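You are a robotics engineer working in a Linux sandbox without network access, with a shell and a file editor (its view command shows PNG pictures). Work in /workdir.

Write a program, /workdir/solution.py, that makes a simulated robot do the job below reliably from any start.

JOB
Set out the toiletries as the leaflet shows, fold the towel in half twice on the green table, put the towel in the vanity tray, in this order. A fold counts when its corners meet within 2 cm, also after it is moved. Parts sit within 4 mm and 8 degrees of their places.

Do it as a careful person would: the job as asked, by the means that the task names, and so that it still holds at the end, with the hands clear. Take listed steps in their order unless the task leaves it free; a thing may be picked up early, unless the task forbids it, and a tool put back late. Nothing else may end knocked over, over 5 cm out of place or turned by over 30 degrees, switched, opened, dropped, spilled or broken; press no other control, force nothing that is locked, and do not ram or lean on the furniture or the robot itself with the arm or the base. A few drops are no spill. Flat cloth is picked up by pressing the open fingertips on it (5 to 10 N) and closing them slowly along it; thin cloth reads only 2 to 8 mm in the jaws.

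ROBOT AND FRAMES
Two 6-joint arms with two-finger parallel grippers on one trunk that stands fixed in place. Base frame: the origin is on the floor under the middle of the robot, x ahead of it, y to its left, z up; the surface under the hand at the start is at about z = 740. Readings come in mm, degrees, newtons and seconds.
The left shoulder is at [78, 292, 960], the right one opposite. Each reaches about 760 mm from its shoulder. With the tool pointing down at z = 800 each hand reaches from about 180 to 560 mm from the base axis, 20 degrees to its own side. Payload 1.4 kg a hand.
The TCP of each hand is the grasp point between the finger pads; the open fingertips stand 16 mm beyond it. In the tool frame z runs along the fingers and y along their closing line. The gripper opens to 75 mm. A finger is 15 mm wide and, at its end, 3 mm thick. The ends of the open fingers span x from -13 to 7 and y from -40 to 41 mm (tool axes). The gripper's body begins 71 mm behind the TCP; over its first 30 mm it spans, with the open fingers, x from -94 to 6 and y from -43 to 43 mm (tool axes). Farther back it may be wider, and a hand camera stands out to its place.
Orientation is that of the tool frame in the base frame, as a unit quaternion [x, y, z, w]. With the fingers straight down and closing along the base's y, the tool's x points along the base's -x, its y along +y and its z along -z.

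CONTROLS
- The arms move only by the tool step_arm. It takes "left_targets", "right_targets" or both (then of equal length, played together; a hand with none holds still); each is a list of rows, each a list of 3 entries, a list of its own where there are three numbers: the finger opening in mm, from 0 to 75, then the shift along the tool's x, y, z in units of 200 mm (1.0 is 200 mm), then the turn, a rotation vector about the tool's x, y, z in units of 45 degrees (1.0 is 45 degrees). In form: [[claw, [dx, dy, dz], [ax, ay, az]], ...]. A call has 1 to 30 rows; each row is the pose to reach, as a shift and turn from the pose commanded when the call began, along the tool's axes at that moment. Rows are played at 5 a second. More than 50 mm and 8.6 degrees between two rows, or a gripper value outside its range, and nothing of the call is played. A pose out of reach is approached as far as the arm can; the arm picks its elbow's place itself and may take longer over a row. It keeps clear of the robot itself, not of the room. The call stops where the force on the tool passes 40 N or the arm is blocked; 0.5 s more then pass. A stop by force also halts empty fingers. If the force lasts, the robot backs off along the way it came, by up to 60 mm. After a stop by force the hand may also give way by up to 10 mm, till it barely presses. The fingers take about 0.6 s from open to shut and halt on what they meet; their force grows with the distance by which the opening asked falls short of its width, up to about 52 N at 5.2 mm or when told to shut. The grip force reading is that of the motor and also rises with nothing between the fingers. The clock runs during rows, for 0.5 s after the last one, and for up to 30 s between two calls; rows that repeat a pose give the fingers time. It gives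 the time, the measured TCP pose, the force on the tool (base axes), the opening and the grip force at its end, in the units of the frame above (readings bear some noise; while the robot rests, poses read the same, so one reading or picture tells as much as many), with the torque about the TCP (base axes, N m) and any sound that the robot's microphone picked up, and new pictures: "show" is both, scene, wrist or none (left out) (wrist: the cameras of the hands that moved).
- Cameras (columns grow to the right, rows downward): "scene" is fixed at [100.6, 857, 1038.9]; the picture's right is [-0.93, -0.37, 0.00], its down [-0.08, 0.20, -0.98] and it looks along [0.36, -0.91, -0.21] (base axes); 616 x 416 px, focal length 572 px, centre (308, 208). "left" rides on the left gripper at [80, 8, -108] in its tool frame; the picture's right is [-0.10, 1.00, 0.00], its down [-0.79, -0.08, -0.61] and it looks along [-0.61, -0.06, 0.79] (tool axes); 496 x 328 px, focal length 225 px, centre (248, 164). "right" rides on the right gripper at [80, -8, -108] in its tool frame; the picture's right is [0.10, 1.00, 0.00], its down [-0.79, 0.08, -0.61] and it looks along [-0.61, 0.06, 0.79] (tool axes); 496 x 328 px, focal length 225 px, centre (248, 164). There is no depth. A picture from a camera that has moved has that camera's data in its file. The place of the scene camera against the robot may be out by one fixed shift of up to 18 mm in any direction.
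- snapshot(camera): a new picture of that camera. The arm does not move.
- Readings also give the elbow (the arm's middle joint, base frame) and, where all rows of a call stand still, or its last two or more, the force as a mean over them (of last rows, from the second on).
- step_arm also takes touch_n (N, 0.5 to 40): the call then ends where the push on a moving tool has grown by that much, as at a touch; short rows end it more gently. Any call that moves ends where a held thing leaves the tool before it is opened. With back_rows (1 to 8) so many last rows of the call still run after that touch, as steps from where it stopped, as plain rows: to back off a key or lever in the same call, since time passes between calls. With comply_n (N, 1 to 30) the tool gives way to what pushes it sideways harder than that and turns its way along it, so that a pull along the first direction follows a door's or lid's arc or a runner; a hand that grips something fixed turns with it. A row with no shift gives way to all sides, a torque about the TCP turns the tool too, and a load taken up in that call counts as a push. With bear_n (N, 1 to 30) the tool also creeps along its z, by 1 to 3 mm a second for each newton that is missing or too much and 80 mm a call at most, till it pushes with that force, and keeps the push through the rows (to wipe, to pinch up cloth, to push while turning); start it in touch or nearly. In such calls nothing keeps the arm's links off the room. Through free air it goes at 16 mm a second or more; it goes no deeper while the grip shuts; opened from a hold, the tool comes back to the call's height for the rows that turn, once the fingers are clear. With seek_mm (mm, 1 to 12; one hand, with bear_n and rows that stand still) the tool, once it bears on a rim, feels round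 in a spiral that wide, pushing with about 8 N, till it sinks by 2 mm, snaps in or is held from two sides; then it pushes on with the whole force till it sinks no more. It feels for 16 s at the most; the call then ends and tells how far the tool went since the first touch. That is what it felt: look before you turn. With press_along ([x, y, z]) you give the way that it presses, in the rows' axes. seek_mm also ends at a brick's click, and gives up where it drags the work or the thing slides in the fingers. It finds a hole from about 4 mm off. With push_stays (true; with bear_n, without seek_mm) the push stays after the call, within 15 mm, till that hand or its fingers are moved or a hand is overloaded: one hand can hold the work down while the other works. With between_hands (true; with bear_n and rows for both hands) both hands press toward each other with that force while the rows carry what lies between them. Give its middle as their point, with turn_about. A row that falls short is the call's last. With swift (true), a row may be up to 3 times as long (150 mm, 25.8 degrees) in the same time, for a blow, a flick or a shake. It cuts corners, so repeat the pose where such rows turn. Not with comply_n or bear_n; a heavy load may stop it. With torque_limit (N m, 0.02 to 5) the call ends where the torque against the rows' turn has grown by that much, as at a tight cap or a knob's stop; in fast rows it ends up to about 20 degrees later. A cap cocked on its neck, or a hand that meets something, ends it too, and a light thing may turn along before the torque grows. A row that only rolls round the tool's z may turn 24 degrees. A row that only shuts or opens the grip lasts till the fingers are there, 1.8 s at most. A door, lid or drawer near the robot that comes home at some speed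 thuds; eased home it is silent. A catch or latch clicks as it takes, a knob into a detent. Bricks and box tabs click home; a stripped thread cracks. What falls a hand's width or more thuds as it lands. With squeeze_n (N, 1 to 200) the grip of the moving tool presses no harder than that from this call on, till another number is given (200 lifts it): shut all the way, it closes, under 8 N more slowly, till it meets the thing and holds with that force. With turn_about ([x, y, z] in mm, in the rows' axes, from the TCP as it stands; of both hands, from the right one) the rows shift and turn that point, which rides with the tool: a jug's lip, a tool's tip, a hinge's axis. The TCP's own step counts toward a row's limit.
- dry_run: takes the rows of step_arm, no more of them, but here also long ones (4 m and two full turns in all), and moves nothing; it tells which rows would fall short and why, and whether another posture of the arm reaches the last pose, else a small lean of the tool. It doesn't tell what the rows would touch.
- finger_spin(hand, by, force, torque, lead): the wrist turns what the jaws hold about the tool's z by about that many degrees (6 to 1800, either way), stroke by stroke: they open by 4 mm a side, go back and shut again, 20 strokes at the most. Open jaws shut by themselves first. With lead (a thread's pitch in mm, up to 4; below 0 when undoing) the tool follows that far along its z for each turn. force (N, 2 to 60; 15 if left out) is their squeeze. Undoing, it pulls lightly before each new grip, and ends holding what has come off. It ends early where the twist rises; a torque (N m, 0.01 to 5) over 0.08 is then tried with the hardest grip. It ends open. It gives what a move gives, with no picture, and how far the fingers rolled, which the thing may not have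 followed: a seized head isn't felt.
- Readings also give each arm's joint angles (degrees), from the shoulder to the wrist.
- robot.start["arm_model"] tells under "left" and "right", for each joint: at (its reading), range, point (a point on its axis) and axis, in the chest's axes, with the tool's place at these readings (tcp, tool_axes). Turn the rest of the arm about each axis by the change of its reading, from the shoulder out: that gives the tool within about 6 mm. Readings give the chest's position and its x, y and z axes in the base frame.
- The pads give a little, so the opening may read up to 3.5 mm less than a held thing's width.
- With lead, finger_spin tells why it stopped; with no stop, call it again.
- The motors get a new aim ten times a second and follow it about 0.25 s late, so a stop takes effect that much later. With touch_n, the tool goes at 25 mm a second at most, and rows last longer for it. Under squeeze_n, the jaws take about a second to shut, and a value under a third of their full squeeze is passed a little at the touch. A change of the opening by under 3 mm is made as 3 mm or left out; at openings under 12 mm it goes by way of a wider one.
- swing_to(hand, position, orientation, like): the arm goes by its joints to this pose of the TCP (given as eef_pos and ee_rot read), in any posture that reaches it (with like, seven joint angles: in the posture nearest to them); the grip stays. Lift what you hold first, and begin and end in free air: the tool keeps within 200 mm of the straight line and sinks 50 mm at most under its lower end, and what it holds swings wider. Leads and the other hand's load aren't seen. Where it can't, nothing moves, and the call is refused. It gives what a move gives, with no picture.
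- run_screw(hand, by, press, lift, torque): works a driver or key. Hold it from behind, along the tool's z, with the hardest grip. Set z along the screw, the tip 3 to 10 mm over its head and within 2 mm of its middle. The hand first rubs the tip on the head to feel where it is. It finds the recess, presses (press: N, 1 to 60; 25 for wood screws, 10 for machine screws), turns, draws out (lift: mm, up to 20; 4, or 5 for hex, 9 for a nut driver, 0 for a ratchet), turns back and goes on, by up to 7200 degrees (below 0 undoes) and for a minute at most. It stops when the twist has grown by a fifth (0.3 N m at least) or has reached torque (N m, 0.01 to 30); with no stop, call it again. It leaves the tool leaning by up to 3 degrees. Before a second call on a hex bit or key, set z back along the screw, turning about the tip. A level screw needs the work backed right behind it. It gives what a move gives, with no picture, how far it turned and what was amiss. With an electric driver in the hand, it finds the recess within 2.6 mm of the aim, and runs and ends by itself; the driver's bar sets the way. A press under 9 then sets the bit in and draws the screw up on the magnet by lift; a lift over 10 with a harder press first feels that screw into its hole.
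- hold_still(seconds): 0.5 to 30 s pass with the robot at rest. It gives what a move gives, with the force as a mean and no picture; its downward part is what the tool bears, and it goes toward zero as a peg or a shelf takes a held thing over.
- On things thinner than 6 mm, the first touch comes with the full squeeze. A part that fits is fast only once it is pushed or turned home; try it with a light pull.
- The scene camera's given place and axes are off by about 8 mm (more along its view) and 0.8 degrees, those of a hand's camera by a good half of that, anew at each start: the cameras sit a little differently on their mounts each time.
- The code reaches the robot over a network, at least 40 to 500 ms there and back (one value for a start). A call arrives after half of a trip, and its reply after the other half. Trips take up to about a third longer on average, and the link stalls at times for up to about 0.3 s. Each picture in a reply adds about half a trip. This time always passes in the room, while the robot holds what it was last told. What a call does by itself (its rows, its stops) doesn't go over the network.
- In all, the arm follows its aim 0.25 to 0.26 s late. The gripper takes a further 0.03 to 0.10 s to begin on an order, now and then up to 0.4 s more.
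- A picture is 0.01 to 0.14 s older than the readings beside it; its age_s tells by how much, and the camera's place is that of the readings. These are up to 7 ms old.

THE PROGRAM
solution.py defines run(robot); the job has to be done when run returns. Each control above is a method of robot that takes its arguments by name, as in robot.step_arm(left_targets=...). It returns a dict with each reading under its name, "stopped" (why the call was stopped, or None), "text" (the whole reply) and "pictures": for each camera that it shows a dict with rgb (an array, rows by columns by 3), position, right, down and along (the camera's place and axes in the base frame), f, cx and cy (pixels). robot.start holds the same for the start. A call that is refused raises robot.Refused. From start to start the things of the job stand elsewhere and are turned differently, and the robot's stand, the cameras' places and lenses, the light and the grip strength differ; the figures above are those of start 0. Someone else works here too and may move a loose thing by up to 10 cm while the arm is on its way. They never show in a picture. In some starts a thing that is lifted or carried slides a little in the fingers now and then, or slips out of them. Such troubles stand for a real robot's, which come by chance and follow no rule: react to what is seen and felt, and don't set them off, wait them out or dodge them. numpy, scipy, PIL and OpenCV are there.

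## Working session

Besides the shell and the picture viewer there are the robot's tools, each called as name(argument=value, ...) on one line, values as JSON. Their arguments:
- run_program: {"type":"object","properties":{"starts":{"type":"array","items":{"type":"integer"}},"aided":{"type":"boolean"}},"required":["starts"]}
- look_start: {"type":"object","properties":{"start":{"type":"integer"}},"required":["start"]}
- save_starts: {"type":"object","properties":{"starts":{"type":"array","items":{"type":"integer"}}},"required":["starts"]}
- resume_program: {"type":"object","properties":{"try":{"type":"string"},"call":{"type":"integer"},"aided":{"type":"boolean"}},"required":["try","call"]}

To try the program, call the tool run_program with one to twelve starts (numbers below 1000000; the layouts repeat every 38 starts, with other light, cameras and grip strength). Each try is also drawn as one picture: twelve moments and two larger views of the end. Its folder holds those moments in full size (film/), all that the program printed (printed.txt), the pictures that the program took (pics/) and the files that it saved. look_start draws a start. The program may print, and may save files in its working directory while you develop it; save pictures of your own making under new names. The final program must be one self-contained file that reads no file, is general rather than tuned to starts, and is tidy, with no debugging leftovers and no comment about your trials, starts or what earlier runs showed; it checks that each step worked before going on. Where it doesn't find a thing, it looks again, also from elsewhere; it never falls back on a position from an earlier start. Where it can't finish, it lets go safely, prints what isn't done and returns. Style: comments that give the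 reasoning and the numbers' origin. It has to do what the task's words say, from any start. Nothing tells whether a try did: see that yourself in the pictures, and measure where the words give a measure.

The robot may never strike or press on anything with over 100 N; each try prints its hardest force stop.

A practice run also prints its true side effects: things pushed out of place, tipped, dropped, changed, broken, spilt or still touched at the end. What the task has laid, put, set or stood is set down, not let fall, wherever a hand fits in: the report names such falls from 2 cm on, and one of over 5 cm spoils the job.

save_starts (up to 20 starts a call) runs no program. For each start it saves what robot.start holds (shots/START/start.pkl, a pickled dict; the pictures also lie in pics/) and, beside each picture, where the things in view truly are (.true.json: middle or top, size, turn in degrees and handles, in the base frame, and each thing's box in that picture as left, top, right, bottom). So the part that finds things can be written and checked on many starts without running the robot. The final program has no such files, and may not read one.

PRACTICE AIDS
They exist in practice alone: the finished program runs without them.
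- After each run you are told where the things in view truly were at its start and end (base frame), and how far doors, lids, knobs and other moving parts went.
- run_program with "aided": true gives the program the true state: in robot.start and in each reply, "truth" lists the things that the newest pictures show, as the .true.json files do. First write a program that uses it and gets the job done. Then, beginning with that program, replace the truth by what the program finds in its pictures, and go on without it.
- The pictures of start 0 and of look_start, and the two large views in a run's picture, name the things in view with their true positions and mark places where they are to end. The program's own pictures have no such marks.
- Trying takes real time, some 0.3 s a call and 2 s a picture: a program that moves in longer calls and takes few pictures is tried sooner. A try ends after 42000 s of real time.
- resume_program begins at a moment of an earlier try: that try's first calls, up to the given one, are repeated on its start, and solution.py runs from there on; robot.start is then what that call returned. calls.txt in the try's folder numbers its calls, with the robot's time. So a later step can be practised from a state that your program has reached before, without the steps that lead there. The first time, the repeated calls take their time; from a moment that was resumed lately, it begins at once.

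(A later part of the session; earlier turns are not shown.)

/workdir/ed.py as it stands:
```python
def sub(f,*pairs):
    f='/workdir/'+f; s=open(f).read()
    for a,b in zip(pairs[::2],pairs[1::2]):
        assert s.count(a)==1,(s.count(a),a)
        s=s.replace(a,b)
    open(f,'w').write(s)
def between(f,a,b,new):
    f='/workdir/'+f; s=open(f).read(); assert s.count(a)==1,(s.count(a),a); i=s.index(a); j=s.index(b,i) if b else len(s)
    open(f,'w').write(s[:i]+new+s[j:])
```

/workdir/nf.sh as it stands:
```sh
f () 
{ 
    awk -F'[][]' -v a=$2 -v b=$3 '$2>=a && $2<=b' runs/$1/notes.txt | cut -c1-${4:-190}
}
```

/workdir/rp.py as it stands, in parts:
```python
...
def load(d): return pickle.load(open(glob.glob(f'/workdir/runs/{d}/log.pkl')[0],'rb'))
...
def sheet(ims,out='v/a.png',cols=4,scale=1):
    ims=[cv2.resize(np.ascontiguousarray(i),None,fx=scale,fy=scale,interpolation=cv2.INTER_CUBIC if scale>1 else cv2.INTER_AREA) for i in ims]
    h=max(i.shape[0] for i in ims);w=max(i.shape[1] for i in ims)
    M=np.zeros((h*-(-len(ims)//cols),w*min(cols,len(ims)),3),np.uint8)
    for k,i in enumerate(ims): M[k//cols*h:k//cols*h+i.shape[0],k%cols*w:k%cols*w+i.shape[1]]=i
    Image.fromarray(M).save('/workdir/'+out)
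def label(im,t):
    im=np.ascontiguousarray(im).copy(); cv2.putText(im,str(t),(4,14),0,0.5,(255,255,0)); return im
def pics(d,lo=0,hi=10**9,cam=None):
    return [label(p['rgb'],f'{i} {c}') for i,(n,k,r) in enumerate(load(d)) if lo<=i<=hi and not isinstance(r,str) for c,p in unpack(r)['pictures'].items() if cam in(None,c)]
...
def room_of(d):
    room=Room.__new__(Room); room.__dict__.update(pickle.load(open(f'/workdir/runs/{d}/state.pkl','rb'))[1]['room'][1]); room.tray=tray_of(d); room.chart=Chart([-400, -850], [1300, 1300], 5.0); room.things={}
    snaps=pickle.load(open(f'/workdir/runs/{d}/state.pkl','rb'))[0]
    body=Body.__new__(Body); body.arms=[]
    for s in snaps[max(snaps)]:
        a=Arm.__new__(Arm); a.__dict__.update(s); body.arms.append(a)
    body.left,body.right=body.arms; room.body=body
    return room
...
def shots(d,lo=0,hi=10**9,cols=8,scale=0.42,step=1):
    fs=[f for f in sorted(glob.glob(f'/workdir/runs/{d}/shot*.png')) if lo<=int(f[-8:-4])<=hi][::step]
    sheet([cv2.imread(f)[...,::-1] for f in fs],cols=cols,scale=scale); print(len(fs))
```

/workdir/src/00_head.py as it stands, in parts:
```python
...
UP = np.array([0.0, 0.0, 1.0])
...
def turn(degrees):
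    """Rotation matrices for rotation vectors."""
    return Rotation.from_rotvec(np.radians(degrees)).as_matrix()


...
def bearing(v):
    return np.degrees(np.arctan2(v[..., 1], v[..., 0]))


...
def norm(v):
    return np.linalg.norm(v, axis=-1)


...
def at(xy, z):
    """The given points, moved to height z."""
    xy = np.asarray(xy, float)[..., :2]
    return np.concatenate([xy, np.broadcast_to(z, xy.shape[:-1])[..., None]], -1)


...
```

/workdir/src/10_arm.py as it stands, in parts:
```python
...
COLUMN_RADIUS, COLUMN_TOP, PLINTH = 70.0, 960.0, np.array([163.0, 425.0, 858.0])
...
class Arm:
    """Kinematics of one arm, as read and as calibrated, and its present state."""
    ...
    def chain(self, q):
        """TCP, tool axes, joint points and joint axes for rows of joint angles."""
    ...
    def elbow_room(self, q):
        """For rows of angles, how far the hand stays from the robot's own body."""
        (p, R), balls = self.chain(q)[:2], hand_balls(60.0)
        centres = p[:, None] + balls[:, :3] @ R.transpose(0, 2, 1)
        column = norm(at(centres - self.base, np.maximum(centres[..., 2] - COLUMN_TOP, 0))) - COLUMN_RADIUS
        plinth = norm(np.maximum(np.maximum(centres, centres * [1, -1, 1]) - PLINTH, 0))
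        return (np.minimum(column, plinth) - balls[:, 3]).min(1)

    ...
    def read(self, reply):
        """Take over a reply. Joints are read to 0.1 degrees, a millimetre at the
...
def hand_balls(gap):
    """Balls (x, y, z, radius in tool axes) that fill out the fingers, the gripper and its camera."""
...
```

View /workdir/v/a.png

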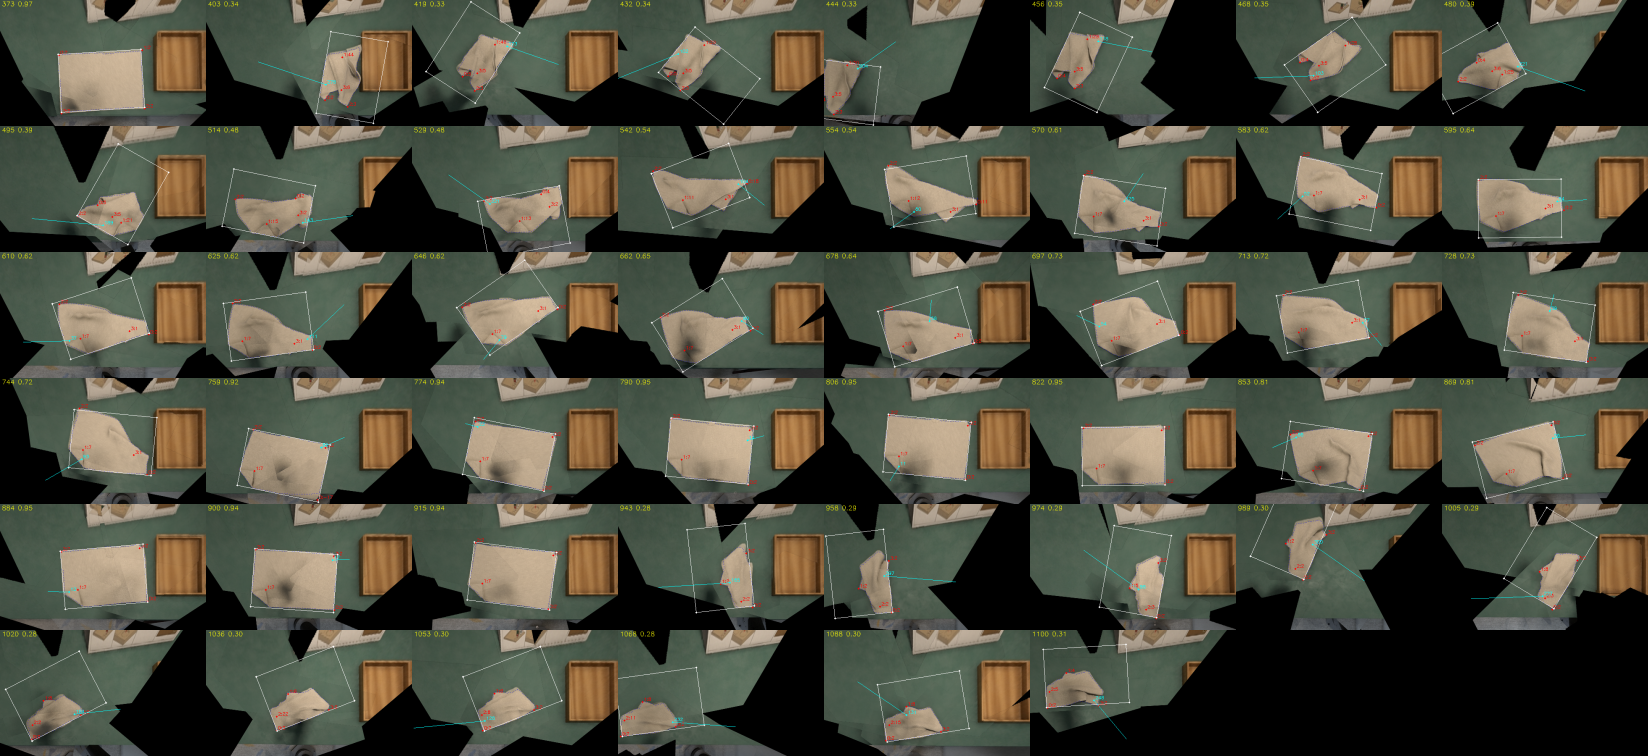

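```bash
cd /workdir && cat > an4.py <<'EOF'
import glob,re,sys,numpy as np
rows=[]
for f in sorted(sum((glob.glob(f'runs/{r}_start*/notes.txt') for r in sys.argv[1:]),[])):
    L=open(f).read().split('\n')
    for i,l in enumerate(L):
        m=re.match(r'\[(\d+)\]   pinch (\w+) \[(.*?)\] gap (\S+) \[(.*?)\] pitch (\S+)',l)
        if not m: continue
        c=int(m[1]); lost=''
        for k in L[i:i+30]:
            n=re.match(r'\[(\d+)\] STOPPED.*\((\w+) hand\): the held',k)
            if n and int(n[1])<c+16 and n[2]==m[2]: lost='LOST +%d'%(int(n[1])-c)
        two=any(re.match(r'\[%d\]   pinch'%c,k) for k in (L[i-1],L[i+1]))
        rows.append((f[5:-10],c,m[2],two,np.array(m[3].split(),float),float(m[4]),np.array(m[5].split(),float),m[6],lost))
np.set_printoptions(precision=1,suppress=True)
for r in rows:
    if r[-1] or r[5]<1.2 or r[4][2]<-3: print(*r)
for a in ('left','right'):
    X=np.array([np.r_[r[4],r[5],r[6][2]] for r in rows if r[2]==a and r[3]]); print(a,len(X),np.percentile(X,[5,25,50,75,95],axis=0).T)
EOF
python3 an4.py 040 041 042 043
```

```text
042_start21 374 left True [-10.3  -1.7  -5.3] 0.0 [-3.3 -0.7  4.8] 0 
042_start21 435 left True [-10.6  -8.1  -3.9] 2.5 [-4.  -2.7  5.3] 0 
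042_start21 476 left True [-11.8  -2.1  -4.5] 8.5 [-4.4  0.2  4.6] 0 
042_start25 327 left True [-10.8  -0.1  -3.7] 0.0 [-2.6  0.3  5.5] 0 
042_start25 355 left True [-12.7  -1.3  -3.8] 2.7 [-2.6  0.3  5.4] 0 
042_start25 840 left True [-10.7  -1.6  -3.7] 2.4 [-3.4 -0.1  6.1] 0 
042_start30 426 right True [-13.3  -1.6   2.1] 8.2 [-5.  -3.8  8.1] 10 LOST +3
042_start31 655 left True [-11.9  -4.   -3. ] 5.5 [-4.1 -0.4  8.4] 0 
042_start31 1013 right True [-9.8 -2.9  4.1] 3.3 [-4.9 -2.   9.5] 0 LOST +4
042_start32 430 left True [-15.2  -4.6  -3.3] 4.0 [-4.9  0.2  5.3] 0 
042_start32 945 left True [-14.   -5.   -3.4] 4.2 [-4.2 -0.8  5.1] 0 
042_start32 1058 left False [-1.7  2.3 -3.2] 4.8 [ 2.5 -4.7  4.6] 0 
042_start33 749 right True [-8.  -1.1  3.5] 2.7 [-3.7 -2.8  7.5] 0 LOST +3
042_start36 471 left True [-13.7  -1.9  -4.4] 4.8 [-5.1 -1.3  5.2] 0 
042_start36 517 left True [-12.6  -4.   -3.5] 4.2 [-5.4 -1.4  5.1] 0 
042_start36 655 left True [-12.4  -5.   -3.8] 3.2 [-5.8 -1.8  4.6] 0 
042_start36 846 left True [-8.  -4.8 -4.3] 2.6 [-3.5 -1.6  5.7] 0 
042_start36 1082 left True [-13.4  -4.9  -4.4] 3.5 [-4.4 -0.5  5.6] 0 
043_start0 533 left True [-10.5   1.3  -4.2] 0.0 [-3.1 -1.4  2.5] 0 
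043_start1 809 left False [-8.3  1.8 -2.2] 0.0 [-4.4 -1.1  5.8] 20 
043_start1 1484 left False [-7.5  1.5 -2.2] 1.1 [-4.3 -0.4  5.2] 20 
043_start21 383 left True [-9.9 -1.8 -5.4] 2.2 [-2.6 -0.3  3.4] 0 LOST +4
043_start21 833 left True [-11.4  -2.6  -5.2] 2.0 [-3.8 -0.6  3.8] 0 
043_start21 925 left True [-12.   -1.   -4.8] 2.1 [-3.5 -0.1  4.4] 0 LOST +2
043_start21 1043 left False [-2.7 -0.9 -1.4] 1.1 [-4.2  1.2  5. ] 0 
043_start21 1568 left False [-4.7 -2.9 -5.5] 0.0 [-5.5  0.3  4.3] 10 
043_start21 1755 left False [-3.5  0.3 -5.6] 2.0 [-2.2 -0.5  2.2] 0 
043_start21 2207 left False [-7.1 -2.9 -5.3] 2.0 [-2.7  0.4  4.8] 0 
043_start21 2347 left False [-5.3  1.6 -4.3] 3.5 [-0.6 -1.1  4.7] 0 
043_start21 2704 left True [-8.1 -4.8 -5.3] 2.4 [-4.3 -1.8  4.8] 0 
043_start34 1255 left False [-8.4  1.4 -0.1] 0.0 [1.7 3.5 3.5] 0 
left 78 [[-14.2 -11.9 -10.3  -8.2  -6.4]
 [ -8.4  -6.   -4.8  -3.3  -1.2]
 [ -4.9  -2.9  -2.    0.    3.5]
 [  1.4   2.4   3.    4.2   8.4]
 [  4.2   5.4   6.3   7.8  11. ]]
right 78 [[-11.7  -9.3  -6.9  -5.1  -3. ]
 [ -3.4  -1.    1.5   3.7   5.8]
 [  0.3   1.7   2.9   4.1   6.7]
 [  2.2   2.7   3.1   3.9   7. ]
 [  5.9   6.8   7.3   8.    9. ]]
```

```bash
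cd /workdir && cat > an5.py <<'EOF'
from rp import *
import re,ast
for f in sorted(sum((glob.glob(f'runs/{r}_start*/notes.txt') for r in sys.argv[1:]),[])):
    L=open(f).read().split('\n'); d=f[5:-10]
    snaps=pickle.load(open(f'runs/{d}/state.pkl','rb'))[0]
    def pose(c,n):
        a=Arm.__new__(Arm); a.__dict__.update(snaps[c][n=='right']); return a.pose(),a
    for i,l in enumerate(L):
        m=re.match(r'\[(\d+)\]   pinch (\w+) \[(.*?)\] gap (\S+) \[(.*?)\] pitch (\S+)',l)
        if not m: continue
        c=int(m[1]); (p1,R1),a=pose(c,m[2]); (p0,R0),a0=pose(c-1,m[2])
        if not (42<a0.gap<45): continue
        if not any('hover' in k for k in L[i-3:i]): continue
        y=R0[:,1]*np.sign(R0[0,1]); A=turn(bearing(y)*UP); e=np.array(m[3].split(),float)
        land=(p0-p1)@A+e+[a0.gap/2,0,1.75-2]
        print(d,c,m[2].ljust(5),'land',land.round(1),'end',e,'tilt %.1f %.1f'%(np.degrees(y[2]),np.degrees(R1[2,1]*np.sign(R1[0,1]))),'gap',m[4],'F',m[5].split()[-1],'r %d'%norm((p1-a.base)[:2]),'J6 %d'%a.q[5])
EOF
python3 an5.py 043 041 | sort -k3,3 -s
```

```text
043_start0 533 left  land [21.4  0.4 -0.2] end [-10.46   1.33  -4.19] tilt 4.7 2.4 gap 0.00 F 2.5 r 309 J6 62
043_start0 575 left  land [21.4  0.5 -0.2] end [-10.52   0.16   0.1 ] tilt 4.7 2.3 gap 2.70 F 5.9 r 311 J6 65
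043_start1 1178 left  land [21.4  0.5 -0.2] end [-5.28 -3.75  1.43] tilt 4.7 3.5 gap 2.40 F 9.7 r 348 J6 72
043_start19 356 left  land [21.3  0.2 -0.2] end [-6.67 -8.33  1.9 ] tilt 4.7 3.3 gap 2.70 F 9.3 r 228 J6 35
043_start19 638 left  land [21.1  0.3 -0.2] end [-8.18 -3.61  2.29] tilt 4.7 2.9 gap 2.40 F 8.7 r 287 J6 27
043_start2 428 left  land [21.4  0.4 -0.2] end [-9.77 -6.65 -2.06] tilt 4.7 2.5 gap 3.00 F 6.9 r 279 J6 58
043_start21 383 left  land [21.4  0.5 -0.2] end [-9.92 -1.78 -5.4 ] tilt 4.7 2.7 gap 2.20 F 3.4 r 307 J6 66
043_start21 2704 left  land [21.2  0.6 -0.2] end [-8.06 -4.83 -5.26] tilt 4.7 2.9 gap 2.40 F 4.8 r 434 J6 51
043_start26 446 left  land [21.4  0.3 -0.2] end [-9.42 -8.25 -0.88] tilt 4.7 2.5 gap 2.60 F 7.6 r 279 J6 60
043_start3 324 left  land [21.4  0.5 -0.2] end [-7.26 -4.53  1.27] tilt 4.7 3.0 gap 2.40 F 8.1 r 351 J6 65
043_start34 380 left  land [21.3  0.2 -0.2] end [-5.56 -8.54  4.21] tilt 4.7 3.0 gap 2.40 F 11.9 r 234 J6 30
043_start34 957 left  land [21.3  0.2 -0.2] end [-9.43 -4.4   2.1 ] tilt 4.7 2.0 gap 6.60 F 10.9 r 220 J6 30
043_start34 1599 left  land [21.3  0.1 -0.2] end [ -6.57 -11.24   3.83] tilt 4.7 3.1 gap 2.60 F 12. r 222 J6 26
043_start34 2207 left  land [21.2  0.2 -0.2] end [-5.64 -7.03  5.81] tilt 4.7 3.1 gap 2.40 F 13.4 r 284 J6 28
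043_start36 345 left  land [21.2  0.5 -0.2] end [-8.29 -8.04  0.73] tilt 4.7 2.8 gap 2.60 F 7. r 417 J6 49
043_start4 392 left  land [21.5  0.4 -0.2] end [-5.99 -3.88  1.63] tilt 4.7 3.2 gap 2.50 F 9.4 r 280 J6 71
043_start5 380 left  land [21.4  0.4 -0.2] end [-9.11 -6.36 -0.1 ] tilt 4.7 2.9 gap 2.70 F 6.9 r 328 J6 68
043_start6 399 left  land [21.3  0.5 -0.2] end [-6.93 -6.11  1.07] tilt 4.7 3.1 gap 2.30 F 8.6 r 348 J6 60
043_start0 533 right land [20.9  0.5 -0.2] end [-5.28  2.95  0.31] tilt 4.7 3.7 gap 2.50 F 7.5 r 495 J6 -40
043_start0 575 right land [21.   0.6 -0.2] end [-8.37 -1.82 -0.77] tilt 4.7 2.8 gap 2.70 F 5.6 r 490 J6 -43
043_start1 1178 right land [21.   0.8 -0.3] end [-5.83  2.22  4.09] tilt 4.7 3.4 gap 3.30 F 8.2 r 556 J6 -57
043_start19 356 right land [21.4  1.4 -0.3] end [-1.61  2.13  5.17] tilt 4.5 3.9 gap 2.90 F 7.9 r 626 J6 -49
043_start19 638 right land [20.8  0.8 -0.3] end [-4.27  5.04  5.48] tilt 4.7 4.0 gap 2.40 F 7.2 r 607 J6 -45
043_start2 428 right land [21.   0.4 -0.2] end [-5.6  -2.86  7.45] tilt 4.7 3.5 gap 3.00 F 8.4 r 429 J6 -31
043_start21 383 right land [21.   0.5 -0.2] end [-4.75  3.15  2.12] tilt 4.7 4.1 gap 2.80 F 7.8 r 462 J6 -36
043_start21 2704 right land [20.7  0.4 -0.2] end [-7.1   1.56  0.28] tilt 4.7 3.5 gap 2.40 F 7. r 528 J6 -25
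043_start26 446 right land [21.   0.4 -0.2] end [-5.4   2.48  1.53] tilt 4.7 3.9 gap 3.10 F 7. r 410 J6 -29
043_start3 324 right land [20.9  0.6 -0.2] end [-4.53  4.49  2.18] tilt 4.7 4.1 gap 2.40 F 6.1 r 519 J6 -44
043_start34 380 right land [21.6  1.9 -0.3] end [-3.33  3.41  2.05] tilt 4.5 3.4 gap 3.50 F 5.9 r 615 J6 -45
043_start34 957 right land [21.5  2.3 -0.3] end [-4.55  2.81  1.9 ] tilt 4.5 3.0 gap 3.30 F 6.3 r 620 J6 -50
043_start34 1599 right land [21.2  1.8 -0.3] end [-3.21  1.55  2.27] tilt 4.5 3.5 gap 2.60 F 6.9 r 624 J6 -49
043_start34 2207 right land [21.9  2.  -0.3] end [-3.68  4.73  5.95] tilt 4.5 3.5 gap 3.70 F 8. r 642 J6 -36
043_start36 345 right land [20.7  0.6 -0.3] end [-3.9   7.88  5.13] tilt 4.7 4.6 gap 2.20 F 6.4 r 599 J6 -37
043_start4 392 right land [21.   0.6 -0.2] end [-5.03 -2.78  7.56] tilt 4.7 3.5 gap 2.90 F 9.7 r 421 J6 -41
043_start5 380 right land [21.   0.6 -0.2] end [-3.94  5.69  1.69] tilt 4.7 4.1 gap 2.80 F 6.5 r 503 J6 -48
043_start6 399 right land [20.8  0.5 -0.2] end [-5.33  4.75  2.9 ] tilt 4.7 3.6 gap 2.50 F 7.3 r 507 J6 -36
```

```bash
cd /workdir && python3 - <<'EOF'
from ed import *
sub('an5.py',"a.__dict__.update(snaps[c][n=='right']); return","a.__dict__.update(snaps[c-1][n=='right']); a.read(LOG[c][2]); a.gap=snaps[c][n=='right']['gap']; return","    def pose(c,n):","    LOG=load(d)\n    def pose(c,n):")
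EOF
python3 an5.py 043 | sort -k3,3 -s
```

```text
043_start0 533 left  land [1.2 4.2 2.1] end [-10.46   1.33  -4.19] tilt 4.9 2.4 gap 0.00 F 2.5 r 309 J6 62
043_start0 575 left  land [2.5 3.2 2.2] end [-10.52   0.16   0.1 ] tilt 5.1 2.3 gap 2.70 F 5.9 r 311 J6 65
043_start1 1178 left  land [-0.3 -0.1 -2.2] end [-5.28 -3.75  1.43] tilt 4.7 3.5 gap 2.40 F 9.7 r 348 J6 72
043_start19 356 left  land [-1.4 -1.1  0.5] end [-6.67 -8.33  1.9 ] tilt 4.4 3.3 gap 2.70 F 9.3 r 228 J6 35
043_start19 638 left  land [-1.7 -0.9  1.5] end [-8.18 -3.61  2.29] tilt 4.5 2.9 gap 2.40 F 8.7 r 287 J6 27
043_start2 428 left  land [-0.7 -0.7 -1.3] end [-9.77 -6.65 -2.06] tilt 4.5 2.5 gap 3.00 F 6.9 r 279 J6 58
043_start21 383 left  land [-1.5  0.2 -1.1] end [-9.92 -1.78 -5.4 ] tilt 4.3 2.7 gap 2.20 F 3.4 r 307 J6 66
043_start21 2704 left  land [-1.  -0.1 -0.5] end [-8.06 -4.83 -5.26] tilt 4.6 2.9 gap 2.40 F 4.8 r 434 J6 51
043_start26 446 left  land [-0.8 -0.6 -0.6] end [-9.42 -8.25 -0.88] tilt 4.2 2.5 gap 2.60 F 7.6 r 279 J6 60
043_start3 324 left  land [-1.9 -0.1 -0.7] end [-7.26 -4.53  1.27] tilt 4.5 3.0 gap 2.40 F 8.1 r 351 J6 65
043_start34 380 left  land [-0.8 -3.2  0.1] end [-5.56 -8.54  4.21] tilt 4.5 3.0 gap 2.40 F 11.9 r 234 J6 30
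043_start34 957 left  land [-1.1 -2.5  0.4] end [-9.43 -4.4   2.1 ] tilt 4.5 2.0 gap 6.60 F 10.9 r 220 J6 30
043_start34 1599 left  land [-2.  -4.6  0.3] end [ -6.57 -11.24   3.83] tilt 4.6 3.1 gap 2.60 F 12. r 222 J6 26
043_start34 2207 left  land [-0.5 -2.5  0.9] end [-5.64 -7.03  5.81] tilt 4.5 3.1 gap 2.40 F 13.4 r 284 J6 28
043_start36 345 left  land [ 0.9 -0.5 -0.2] end [-8.29 -8.04  0.73] tilt 4.7 2.8 gap 2.60 F 7. r 417 J6 49
043_start4 392 left  land [-2.1 -0.4 -1.4] end [-5.99 -3.88  1.63] tilt 4.5 3.2 gap 2.50 F 9.4 r 280 J6 71
043_start5 380 left  land [-1.7 -0.6 -1.2] end [-9.11 -6.36 -0.1 ] tilt 4.4 2.9 gap 2.70 F 6.9 r 328 J6 68
043_start6 399 left  land [-1.3 -0.5 -1.3] end [-6.93 -6.11  1.07] tilt 4.3 3.1 gap 2.30 F 8.6 r 348 J6 60
043_start0 533 right land [-1.3 -0.7 -0.2] end [-5.28  2.95  0.31] tilt 4.7 3.7 gap 2.50 F 7.5 r 495 J6 -40
043_start0 575 right land [-0.2 -0.7  0. ] end [-8.37 -1.82 -0.77] tilt 4.5 2.8 gap 2.70 F 5.6 r 490 J6 -43
043_start1 1178 right land [0.6 1.1 4.8] end [-5.83  2.22  4.09] tilt 4.9 3.4 gap 3.30 F 8.2 r 556 J6 -57
043_start19 356 right land [ 1.3 -6.2  6. ] end [-1.61  2.13  5.17] tilt 4.5 3.9 gap 2.90 F 7.9 r 626 J6 -49
043_start19 638 right land [0.3 0.8 6.7] end [-4.27  5.04  5.48] tilt 4.8 4.0 gap 2.40 F 7.2 r 607 J6 -45
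043_start2 428 right land [-0.6 -1.6 -0.1] end [-5.6  -2.86  7.45] tilt 4.6 3.5 gap 3.00 F 8.4 r 429 J6 -31
043_start21 383 right land [-1.2 -1.3 -0.3] end [-4.75  3.15  2.12] tilt 4.7 4.1 gap 2.80 F 7.8 r 462 J6 -36
043_start21 2704 right land [-0.4  0.2  0.2] end [-7.1   1.56  0.28] tilt 4.8 3.5 gap 2.40 F 7. r 528 J6 -25
043_start26 446 right land [-0.9  0.2  0.7] end [-5.4   2.48  1.53] tilt 4.8 3.9 gap 3.10 F 7. r 410 J6 -29
043_start3 324 right land [-0.8 -0.2  2. ] end [-4.53  4.49  2.18] tilt 4.6 4.1 gap 2.40 F 6.1 r 519 J6 -44
043_start34 380 right land [ 1.5 -4.8  3.3] end [-3.33  3.41  2.05] tilt 4.8 3.4 gap 3.50 F 5.9 r 615 J6 -45
043_start34 957 right land [ 4.1 -2.9  3.8] end [-4.55  2.81  1.9 ] tilt 5.1 3.0 gap 3.30 F 6.3 r 620 J6 -50
043_start34 1599 right land [ 3.5 -5.1  3.5] end [-3.21  1.55  2.27] tilt 5.0 3.5 gap 2.60 F 6.9 r 624 J6 -49
043_start34 2207 right land [ 2.4 -3.1  4.2] end [-3.68  4.73  5.95] tilt 4.8 3.5 gap 3.70 F 8. r 642 J6 -36
043_start36 345 right land [1.2 3.3 5.8] end [-3.9   7.88  5.13] tilt 5.1 4.6 gap 2.20 F 6.4 r 599 J6 -37
043_start4 392 right land [ 0.9 -0.1  0.7] end [-5.03 -2.78  7.56] tilt 4.6 3.5 gap 2.90 F 9.7 r 421 J6 -41
043_start5 380 right land [-0.2  0.9  0.9] end [-3.94  5.69  1.69] tilt 5.0 4.1 gap 2.80 F 6.5 r 503 J6 -48
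043_start6 399 right land [0.4 0.8 3. ] end [-5.33  4.75  2.9 ] tilt 5.1 3.6 gap 2.50 F 7.3 r 507 J6 -36
```

```bash
cd /workdir && cat > an6.py <<'EOF'
from rp import *
import re
for f in sorted(sum((glob.glob(f'runs/{r}_start*/notes.txt') for r in sys.argv[1:]),[])):
    d=f[5:-10]; L=load(d)
    for i,(n,k,r) in enumerate(L):
        if isinstance(r,str): print(d,i,'REFUSED',r[:200]); continue
        t=r.get('text','')
        if 'out of reach' in t or (r.get('stopped') and 'left the tool' not in r['stopped']):
            print(d,i,[x for x in k if 'targets' in x],[l[:260] for l in t.split('\n') if 'reach' in l or 'stopped' in l],'\n     L',r['left_eef_pos'],r['left_joint angles'],'R',r['right_eef_pos'],r['right_joint angles'])
EOF
python3 an6.py 043
```

```text
043_start1 968 ['right_targets'] ['right hand out of reach, approached as far as the arm can: row 1 (row 1: the arm is stretched; short by 0.0 mm and 5.0 degrees)'] 
     L [390.2, 410.4, 824.6] [-24.1, 21.1, 0.0, 116.5, 33.5, 92.4, 69.5] R [409.6, 284.6, 872.9] [58.0, 65.5, 0.0, 43.0, 17.3, 81.9, -13.0]
043_start19 1001 ['left_targets', 'right_targets'] ["right hand out of reach, approached as far as the arm can: row 7 (row 7: the arm would meet the robot's body; short by 5.0 mm and 0.0 degrees)", "stopped in row 8 (right hand): the arm was blocked (arm near the robot's body); the commanded pose is now the measured one"] 
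     L [106.7, 482.3, 793.3] [-85.8, 10.4, 0.0, 142.2, 29.3, 84.6, 24.3] R [190.9, 257.2, 784.6] [62.1, 69.0, 0.0, 64.0, 7.0, 32.3, 11.7]
043_start19 1005 ['right_targets'] ["right hand out of reach, approached as far as the arm can: row 1 (row 1: the arm would meet the robot's body; short by 7.0 mm and 0.0 degrees)"] 
     L [104.9, 484.1, 871.9] [-86.3, -1.6, 0.0, 132.8, 51.3, 84.9, 24.5] R [191.2, 257.2, 784.8] [62.0, 69.0, 0.0, 64.0, 7.0, 32.3, 11.7]
043_start19 1007 ['right_targets'] ["right hand out of reach, approached as far as the arm can: row 1 (row 1: the arm would meet the robot's body; short by 8.0 mm and 0.0 degrees)"] 
     L [104.9, 484.1, 871.9] [-86.3, -1.6, 0.0, 132.8, 51.3, 84.9, 24.5] R [191.4, 257.1, 784.8] [62.0, 69.0, 0.0, 64.0, 7.0, 32.3, 11.7]
043_start21 835 ['right_targets'] ['right hand out of reach, approached as far as the arm can: row 7 (row 7: the arm would meet the other arm; short by 6.0 mm and 0.0 degrees)'] 
     L [413.4, 315.1, 900.2] [-8.6, 21.9, 0.0, 96.4, 62.3, 91.8, 79.2] R [414.7, 136.9, 840.8] [52.9, 58.6, 0.0, 50.1, 47.3, 87.7, -36.5]
043_start21 838 ['left_targets', 'right_targets'] ['left hand out of reach, approached as far as the arm can: row 2 (row 2: the arm would meet the other arm; short by 6.0 mm and 0.0 degrees)'] 
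     L [411.8, 314.3, 936.1] [-8.6, 20.7, 0.0, 89.8, 70.9, 91.7, 79.5] R [414.4, 138.3, 884.6] [52.9, 59.0, 0.0, 39.4, 57.6, 87.4, -36.5]
043_start21 840 ['right_targets'] ['right hand out of reach, approached as far as the arm can: row 1 (row 1: the arm would meet the other arm; short by 17.0 mm and 1.0 degrees)'] 
     L [411.5, 314.7, 936.3] [-8.6, 20.7, 0.0, 89.8, 70.9, 91.7, 79.5] R [414.1, 137.8, 879.1] [52.9, 59.1, 0.0, 40.5, 56.7, 87.4, -36.5]
043_start34 2310 ['left_targets'] ["left hand out of reach, approached as far as the arm can: row 1 (row 1: the arm can't take that pose from this posture; short by 14.0 mm and 3.0 degrees)"] 
     L [571.8, 192.0, 901.8] [5.1, 67.7, 0.0, 18.8, 83.2, 80.3, 51.6] R [283.0, -219.6, 1000.3] [19.9, 2.0, 0.0, 98.0, 80.0, 90.1, -0.2]
043_start6 346 ['left_targets'] ['left hand out of reach, approached as far as the arm can: row 1 (row 1: the arm is stretched; short by 6.0 mm and 2.0 degrees)'] 
     L [657.3, 463.7, 895.5] [-15.6, 70.9, 0.0, 17.0, 55.6, 89.0, 1.0] R [281.5, -381.4, 1001.6] [-20.0, 1.8, 0.0, 97.9, 80.3, 90.2, -0.1]
```

```bash
cd /workdir && python3 -c "
from rp import *
ims=[]
for d,c in [(1,394),(1,1210),(34,415),(34,989),(19,670),(3,359),(26,478),(5,416)]:
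    ims+=[cv2.resize(i[:260,100:400],None,fx=1.35,fy=1.35,interpolation=cv2.INTER_CUBIC) for i in pics('043_start%d'%d,c,c)]; ims[-1]=label(ims[-1],'%d %d'%(d,c))
sheet(ims)"
```

```text
(no output)
```

View /workdir/v/a.png

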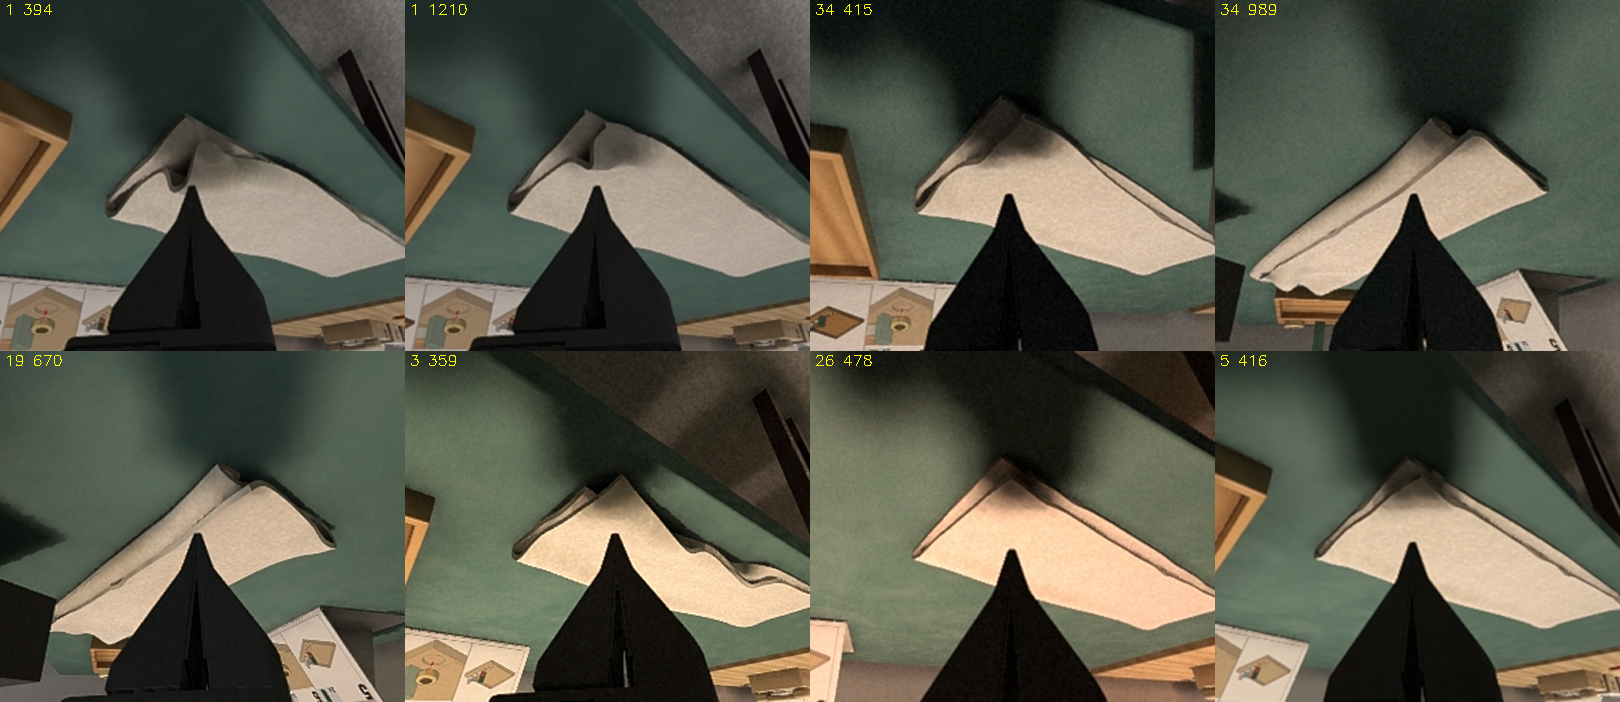

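```bash
cd /workdir && python3 -c "
from rp import *
shots('043_start1',400,1170,cols=8)"
```

```text
45
```

View /workdir/v/a.png

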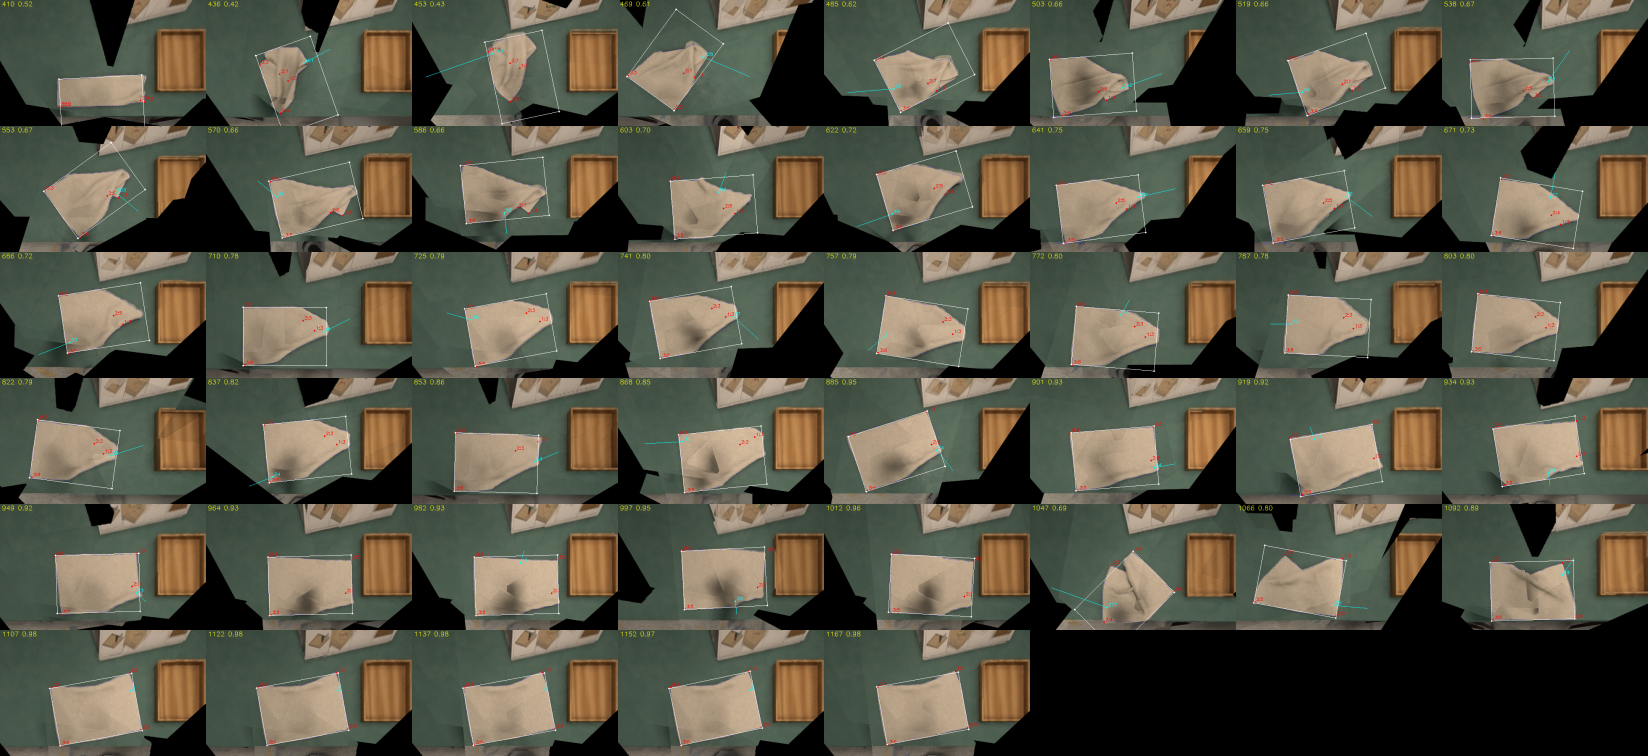

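```bash
cd /workdir && cat > t1.py <<'EOF'
from rp import *
room=room_of('043_start19'); a=room.body.right
q=np.array([[62.1, 69.0, 64.0, 7.0, 32.3, 11.7]])
p,R,pts,_=a.chain(q); b=hand_balls(a.gap); c=p+b[:,:3]@R[0].T
c=np.r_[c,np.linspace(pts[0,2],pts[0,3],6),pts[0,4:]]; r=np.r_[b[:,3],[0]*8]
col=norm(at(c-room.body.left.base,np.maximum(c[:,2]-COLUMN_TOP,0)))-COLUMN_RADIUS
pl=norm(np.maximum(np.maximum(c,c*[1,-1,1])-PLINTH,0))
print(np.c_[c,r,col-r,pl-r].round()); print(a.elbow_room(q))
EOF
python3 t1.py; source nf.sh; f 043_start19 985 1003
```

```text
[[ 207.  267.  755.    6.   74.   38.]
 [ 163.  261.  807.    6.   34.   -6.]
 [ 217.  257.  759.    7.   85.   47.]
 [ 171.  250.  814.    7.   44.    1.]
 [ 224.  267.  766.    7.   90.   54.]
 [ 178.  260.  821.    7.   47.    8.]
 [ 231.  246.  766.   11.   98.   57.]
 [ 181.  239.  826.   11.   55.    7.]
 [ 243.  262.  778.   11.  105.   69.]
 [ 193.  255.  837.   11.   59.   19.]
 [ 251.  232.  776.   16.  117.   72.]
 [ 197.  224.  842.   16.   70.   18.]
 [ 268.  253.  794.   16.  127.   89.]
 [ 214.  245.  858.   16.   78.   35.]
 [ 291.  273.  818.   16.  147.  112.]
 [ 240.  266.  880.   16.   98.   64.]
 [ 263.  212.  809.   22.  129.   78.]
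 [ 233.  208.  845.   22.  104.   48.]
 [ 277.  232.  823.   22.  136.   92.]
 [ 247.  228.  859.   22.  108.   62.]
 [ 292.  253.  838.   22.  145.  107.]
 [ 262.  249.  874.   22.  116.   78.]
 [ 289.  197.  860.   38.  143.   88.]
 [ 321.  159.  882.   38.  189.  122.]
 [ 349.  199.  910.   48.  188.  145.]
 [ 256.  166.  829.   10.  157.   83.]
 [ 244.  148.  816.   10.  158.   71.]
 [ 231.  131.  804.   10.  161.   58.]
 [ 216.  112.  789.   17.  157.   36.]
 [ 185.  -64. 1055.    0.  327.  198.]
 [ 205.  -25. 1030.    0.  293.  177.]
 [ 226.   13. 1005.    0.  264.  160.]
 [ 247.   52.  981.    0.  241.  148.]
 [ 267.   91.  956.    0.  224.  143.]
 [ 288.  130.  931.    0.  214.  145.]
 [ 324.  199.  900.    0.  213.  167.]
 [ 289.  197.  860.    0.  181.  126.]]
[-4.6]
[994]   pinch left [-8.82 -8.75  2.4 ] gap 2.60 [-1.6 -3.5  9. ] pitch 0
[994]   pinch right [-1.17  4.23  6.51] gap 3.20 [-2.9 -7.2  7.5] pitch 45
[994] taken [[75,51,8],[250,-106,4],[-21,-154,8],[-76,192,34]] tips [[-66,141,6],[-5,-87,10]] D []
[994] forth 210
[995]   led left [-3.66 -2.71 -0.53] [0 0 0] gap 2.60
[995]   led right [-4.02  0.12 -9.69] [ 0 45 32] gap 2.60
[996]   led left [-1.61  0.08 -1.81] [ 0  0 24] gap 2.60
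[996]   led right [ -2.53   2.35 -11.16] [-8 50 80] gap 2.60
[997] hanging [[215,189,41],[165,-148,61],[226,-174,264],[187,190,313]] tips [[208,125,314],[207,-123,308]] D [28, 66]
[999]   led left [ 1.04 -1.38  0.52] [0 0 0] gap 2.60
[999]   led right [3.32 2.11 3.01] [ -8  60 -56] gap 2.40
[1000] laid out [[177,197,5],[114,-164,5],[-78,-188,2],[-96,170,15]] tips [[-79,124,20],[-76,-123,27]] D []
[1001]    >> step_arm right hand out of reach, approached as far as the arm can: row 7 (row 7: the arm would meet the robot's body; short by 5.0 mm and 0.0 degrees) stops so far: 1 stopped i
[1001] STOPPED stopped in row 8 (right hand): the arm was blocked (arm near the robot's body); the commanded pose is now the measured one
[1002]    >> swing_to stops so far: 1
[1003]    >> swing_to stops so far: 1
[1003] spread: stopped in row 8 (right hand): the arm was blocked (arm near the robot's body); the commanded pose is now the measured one
```

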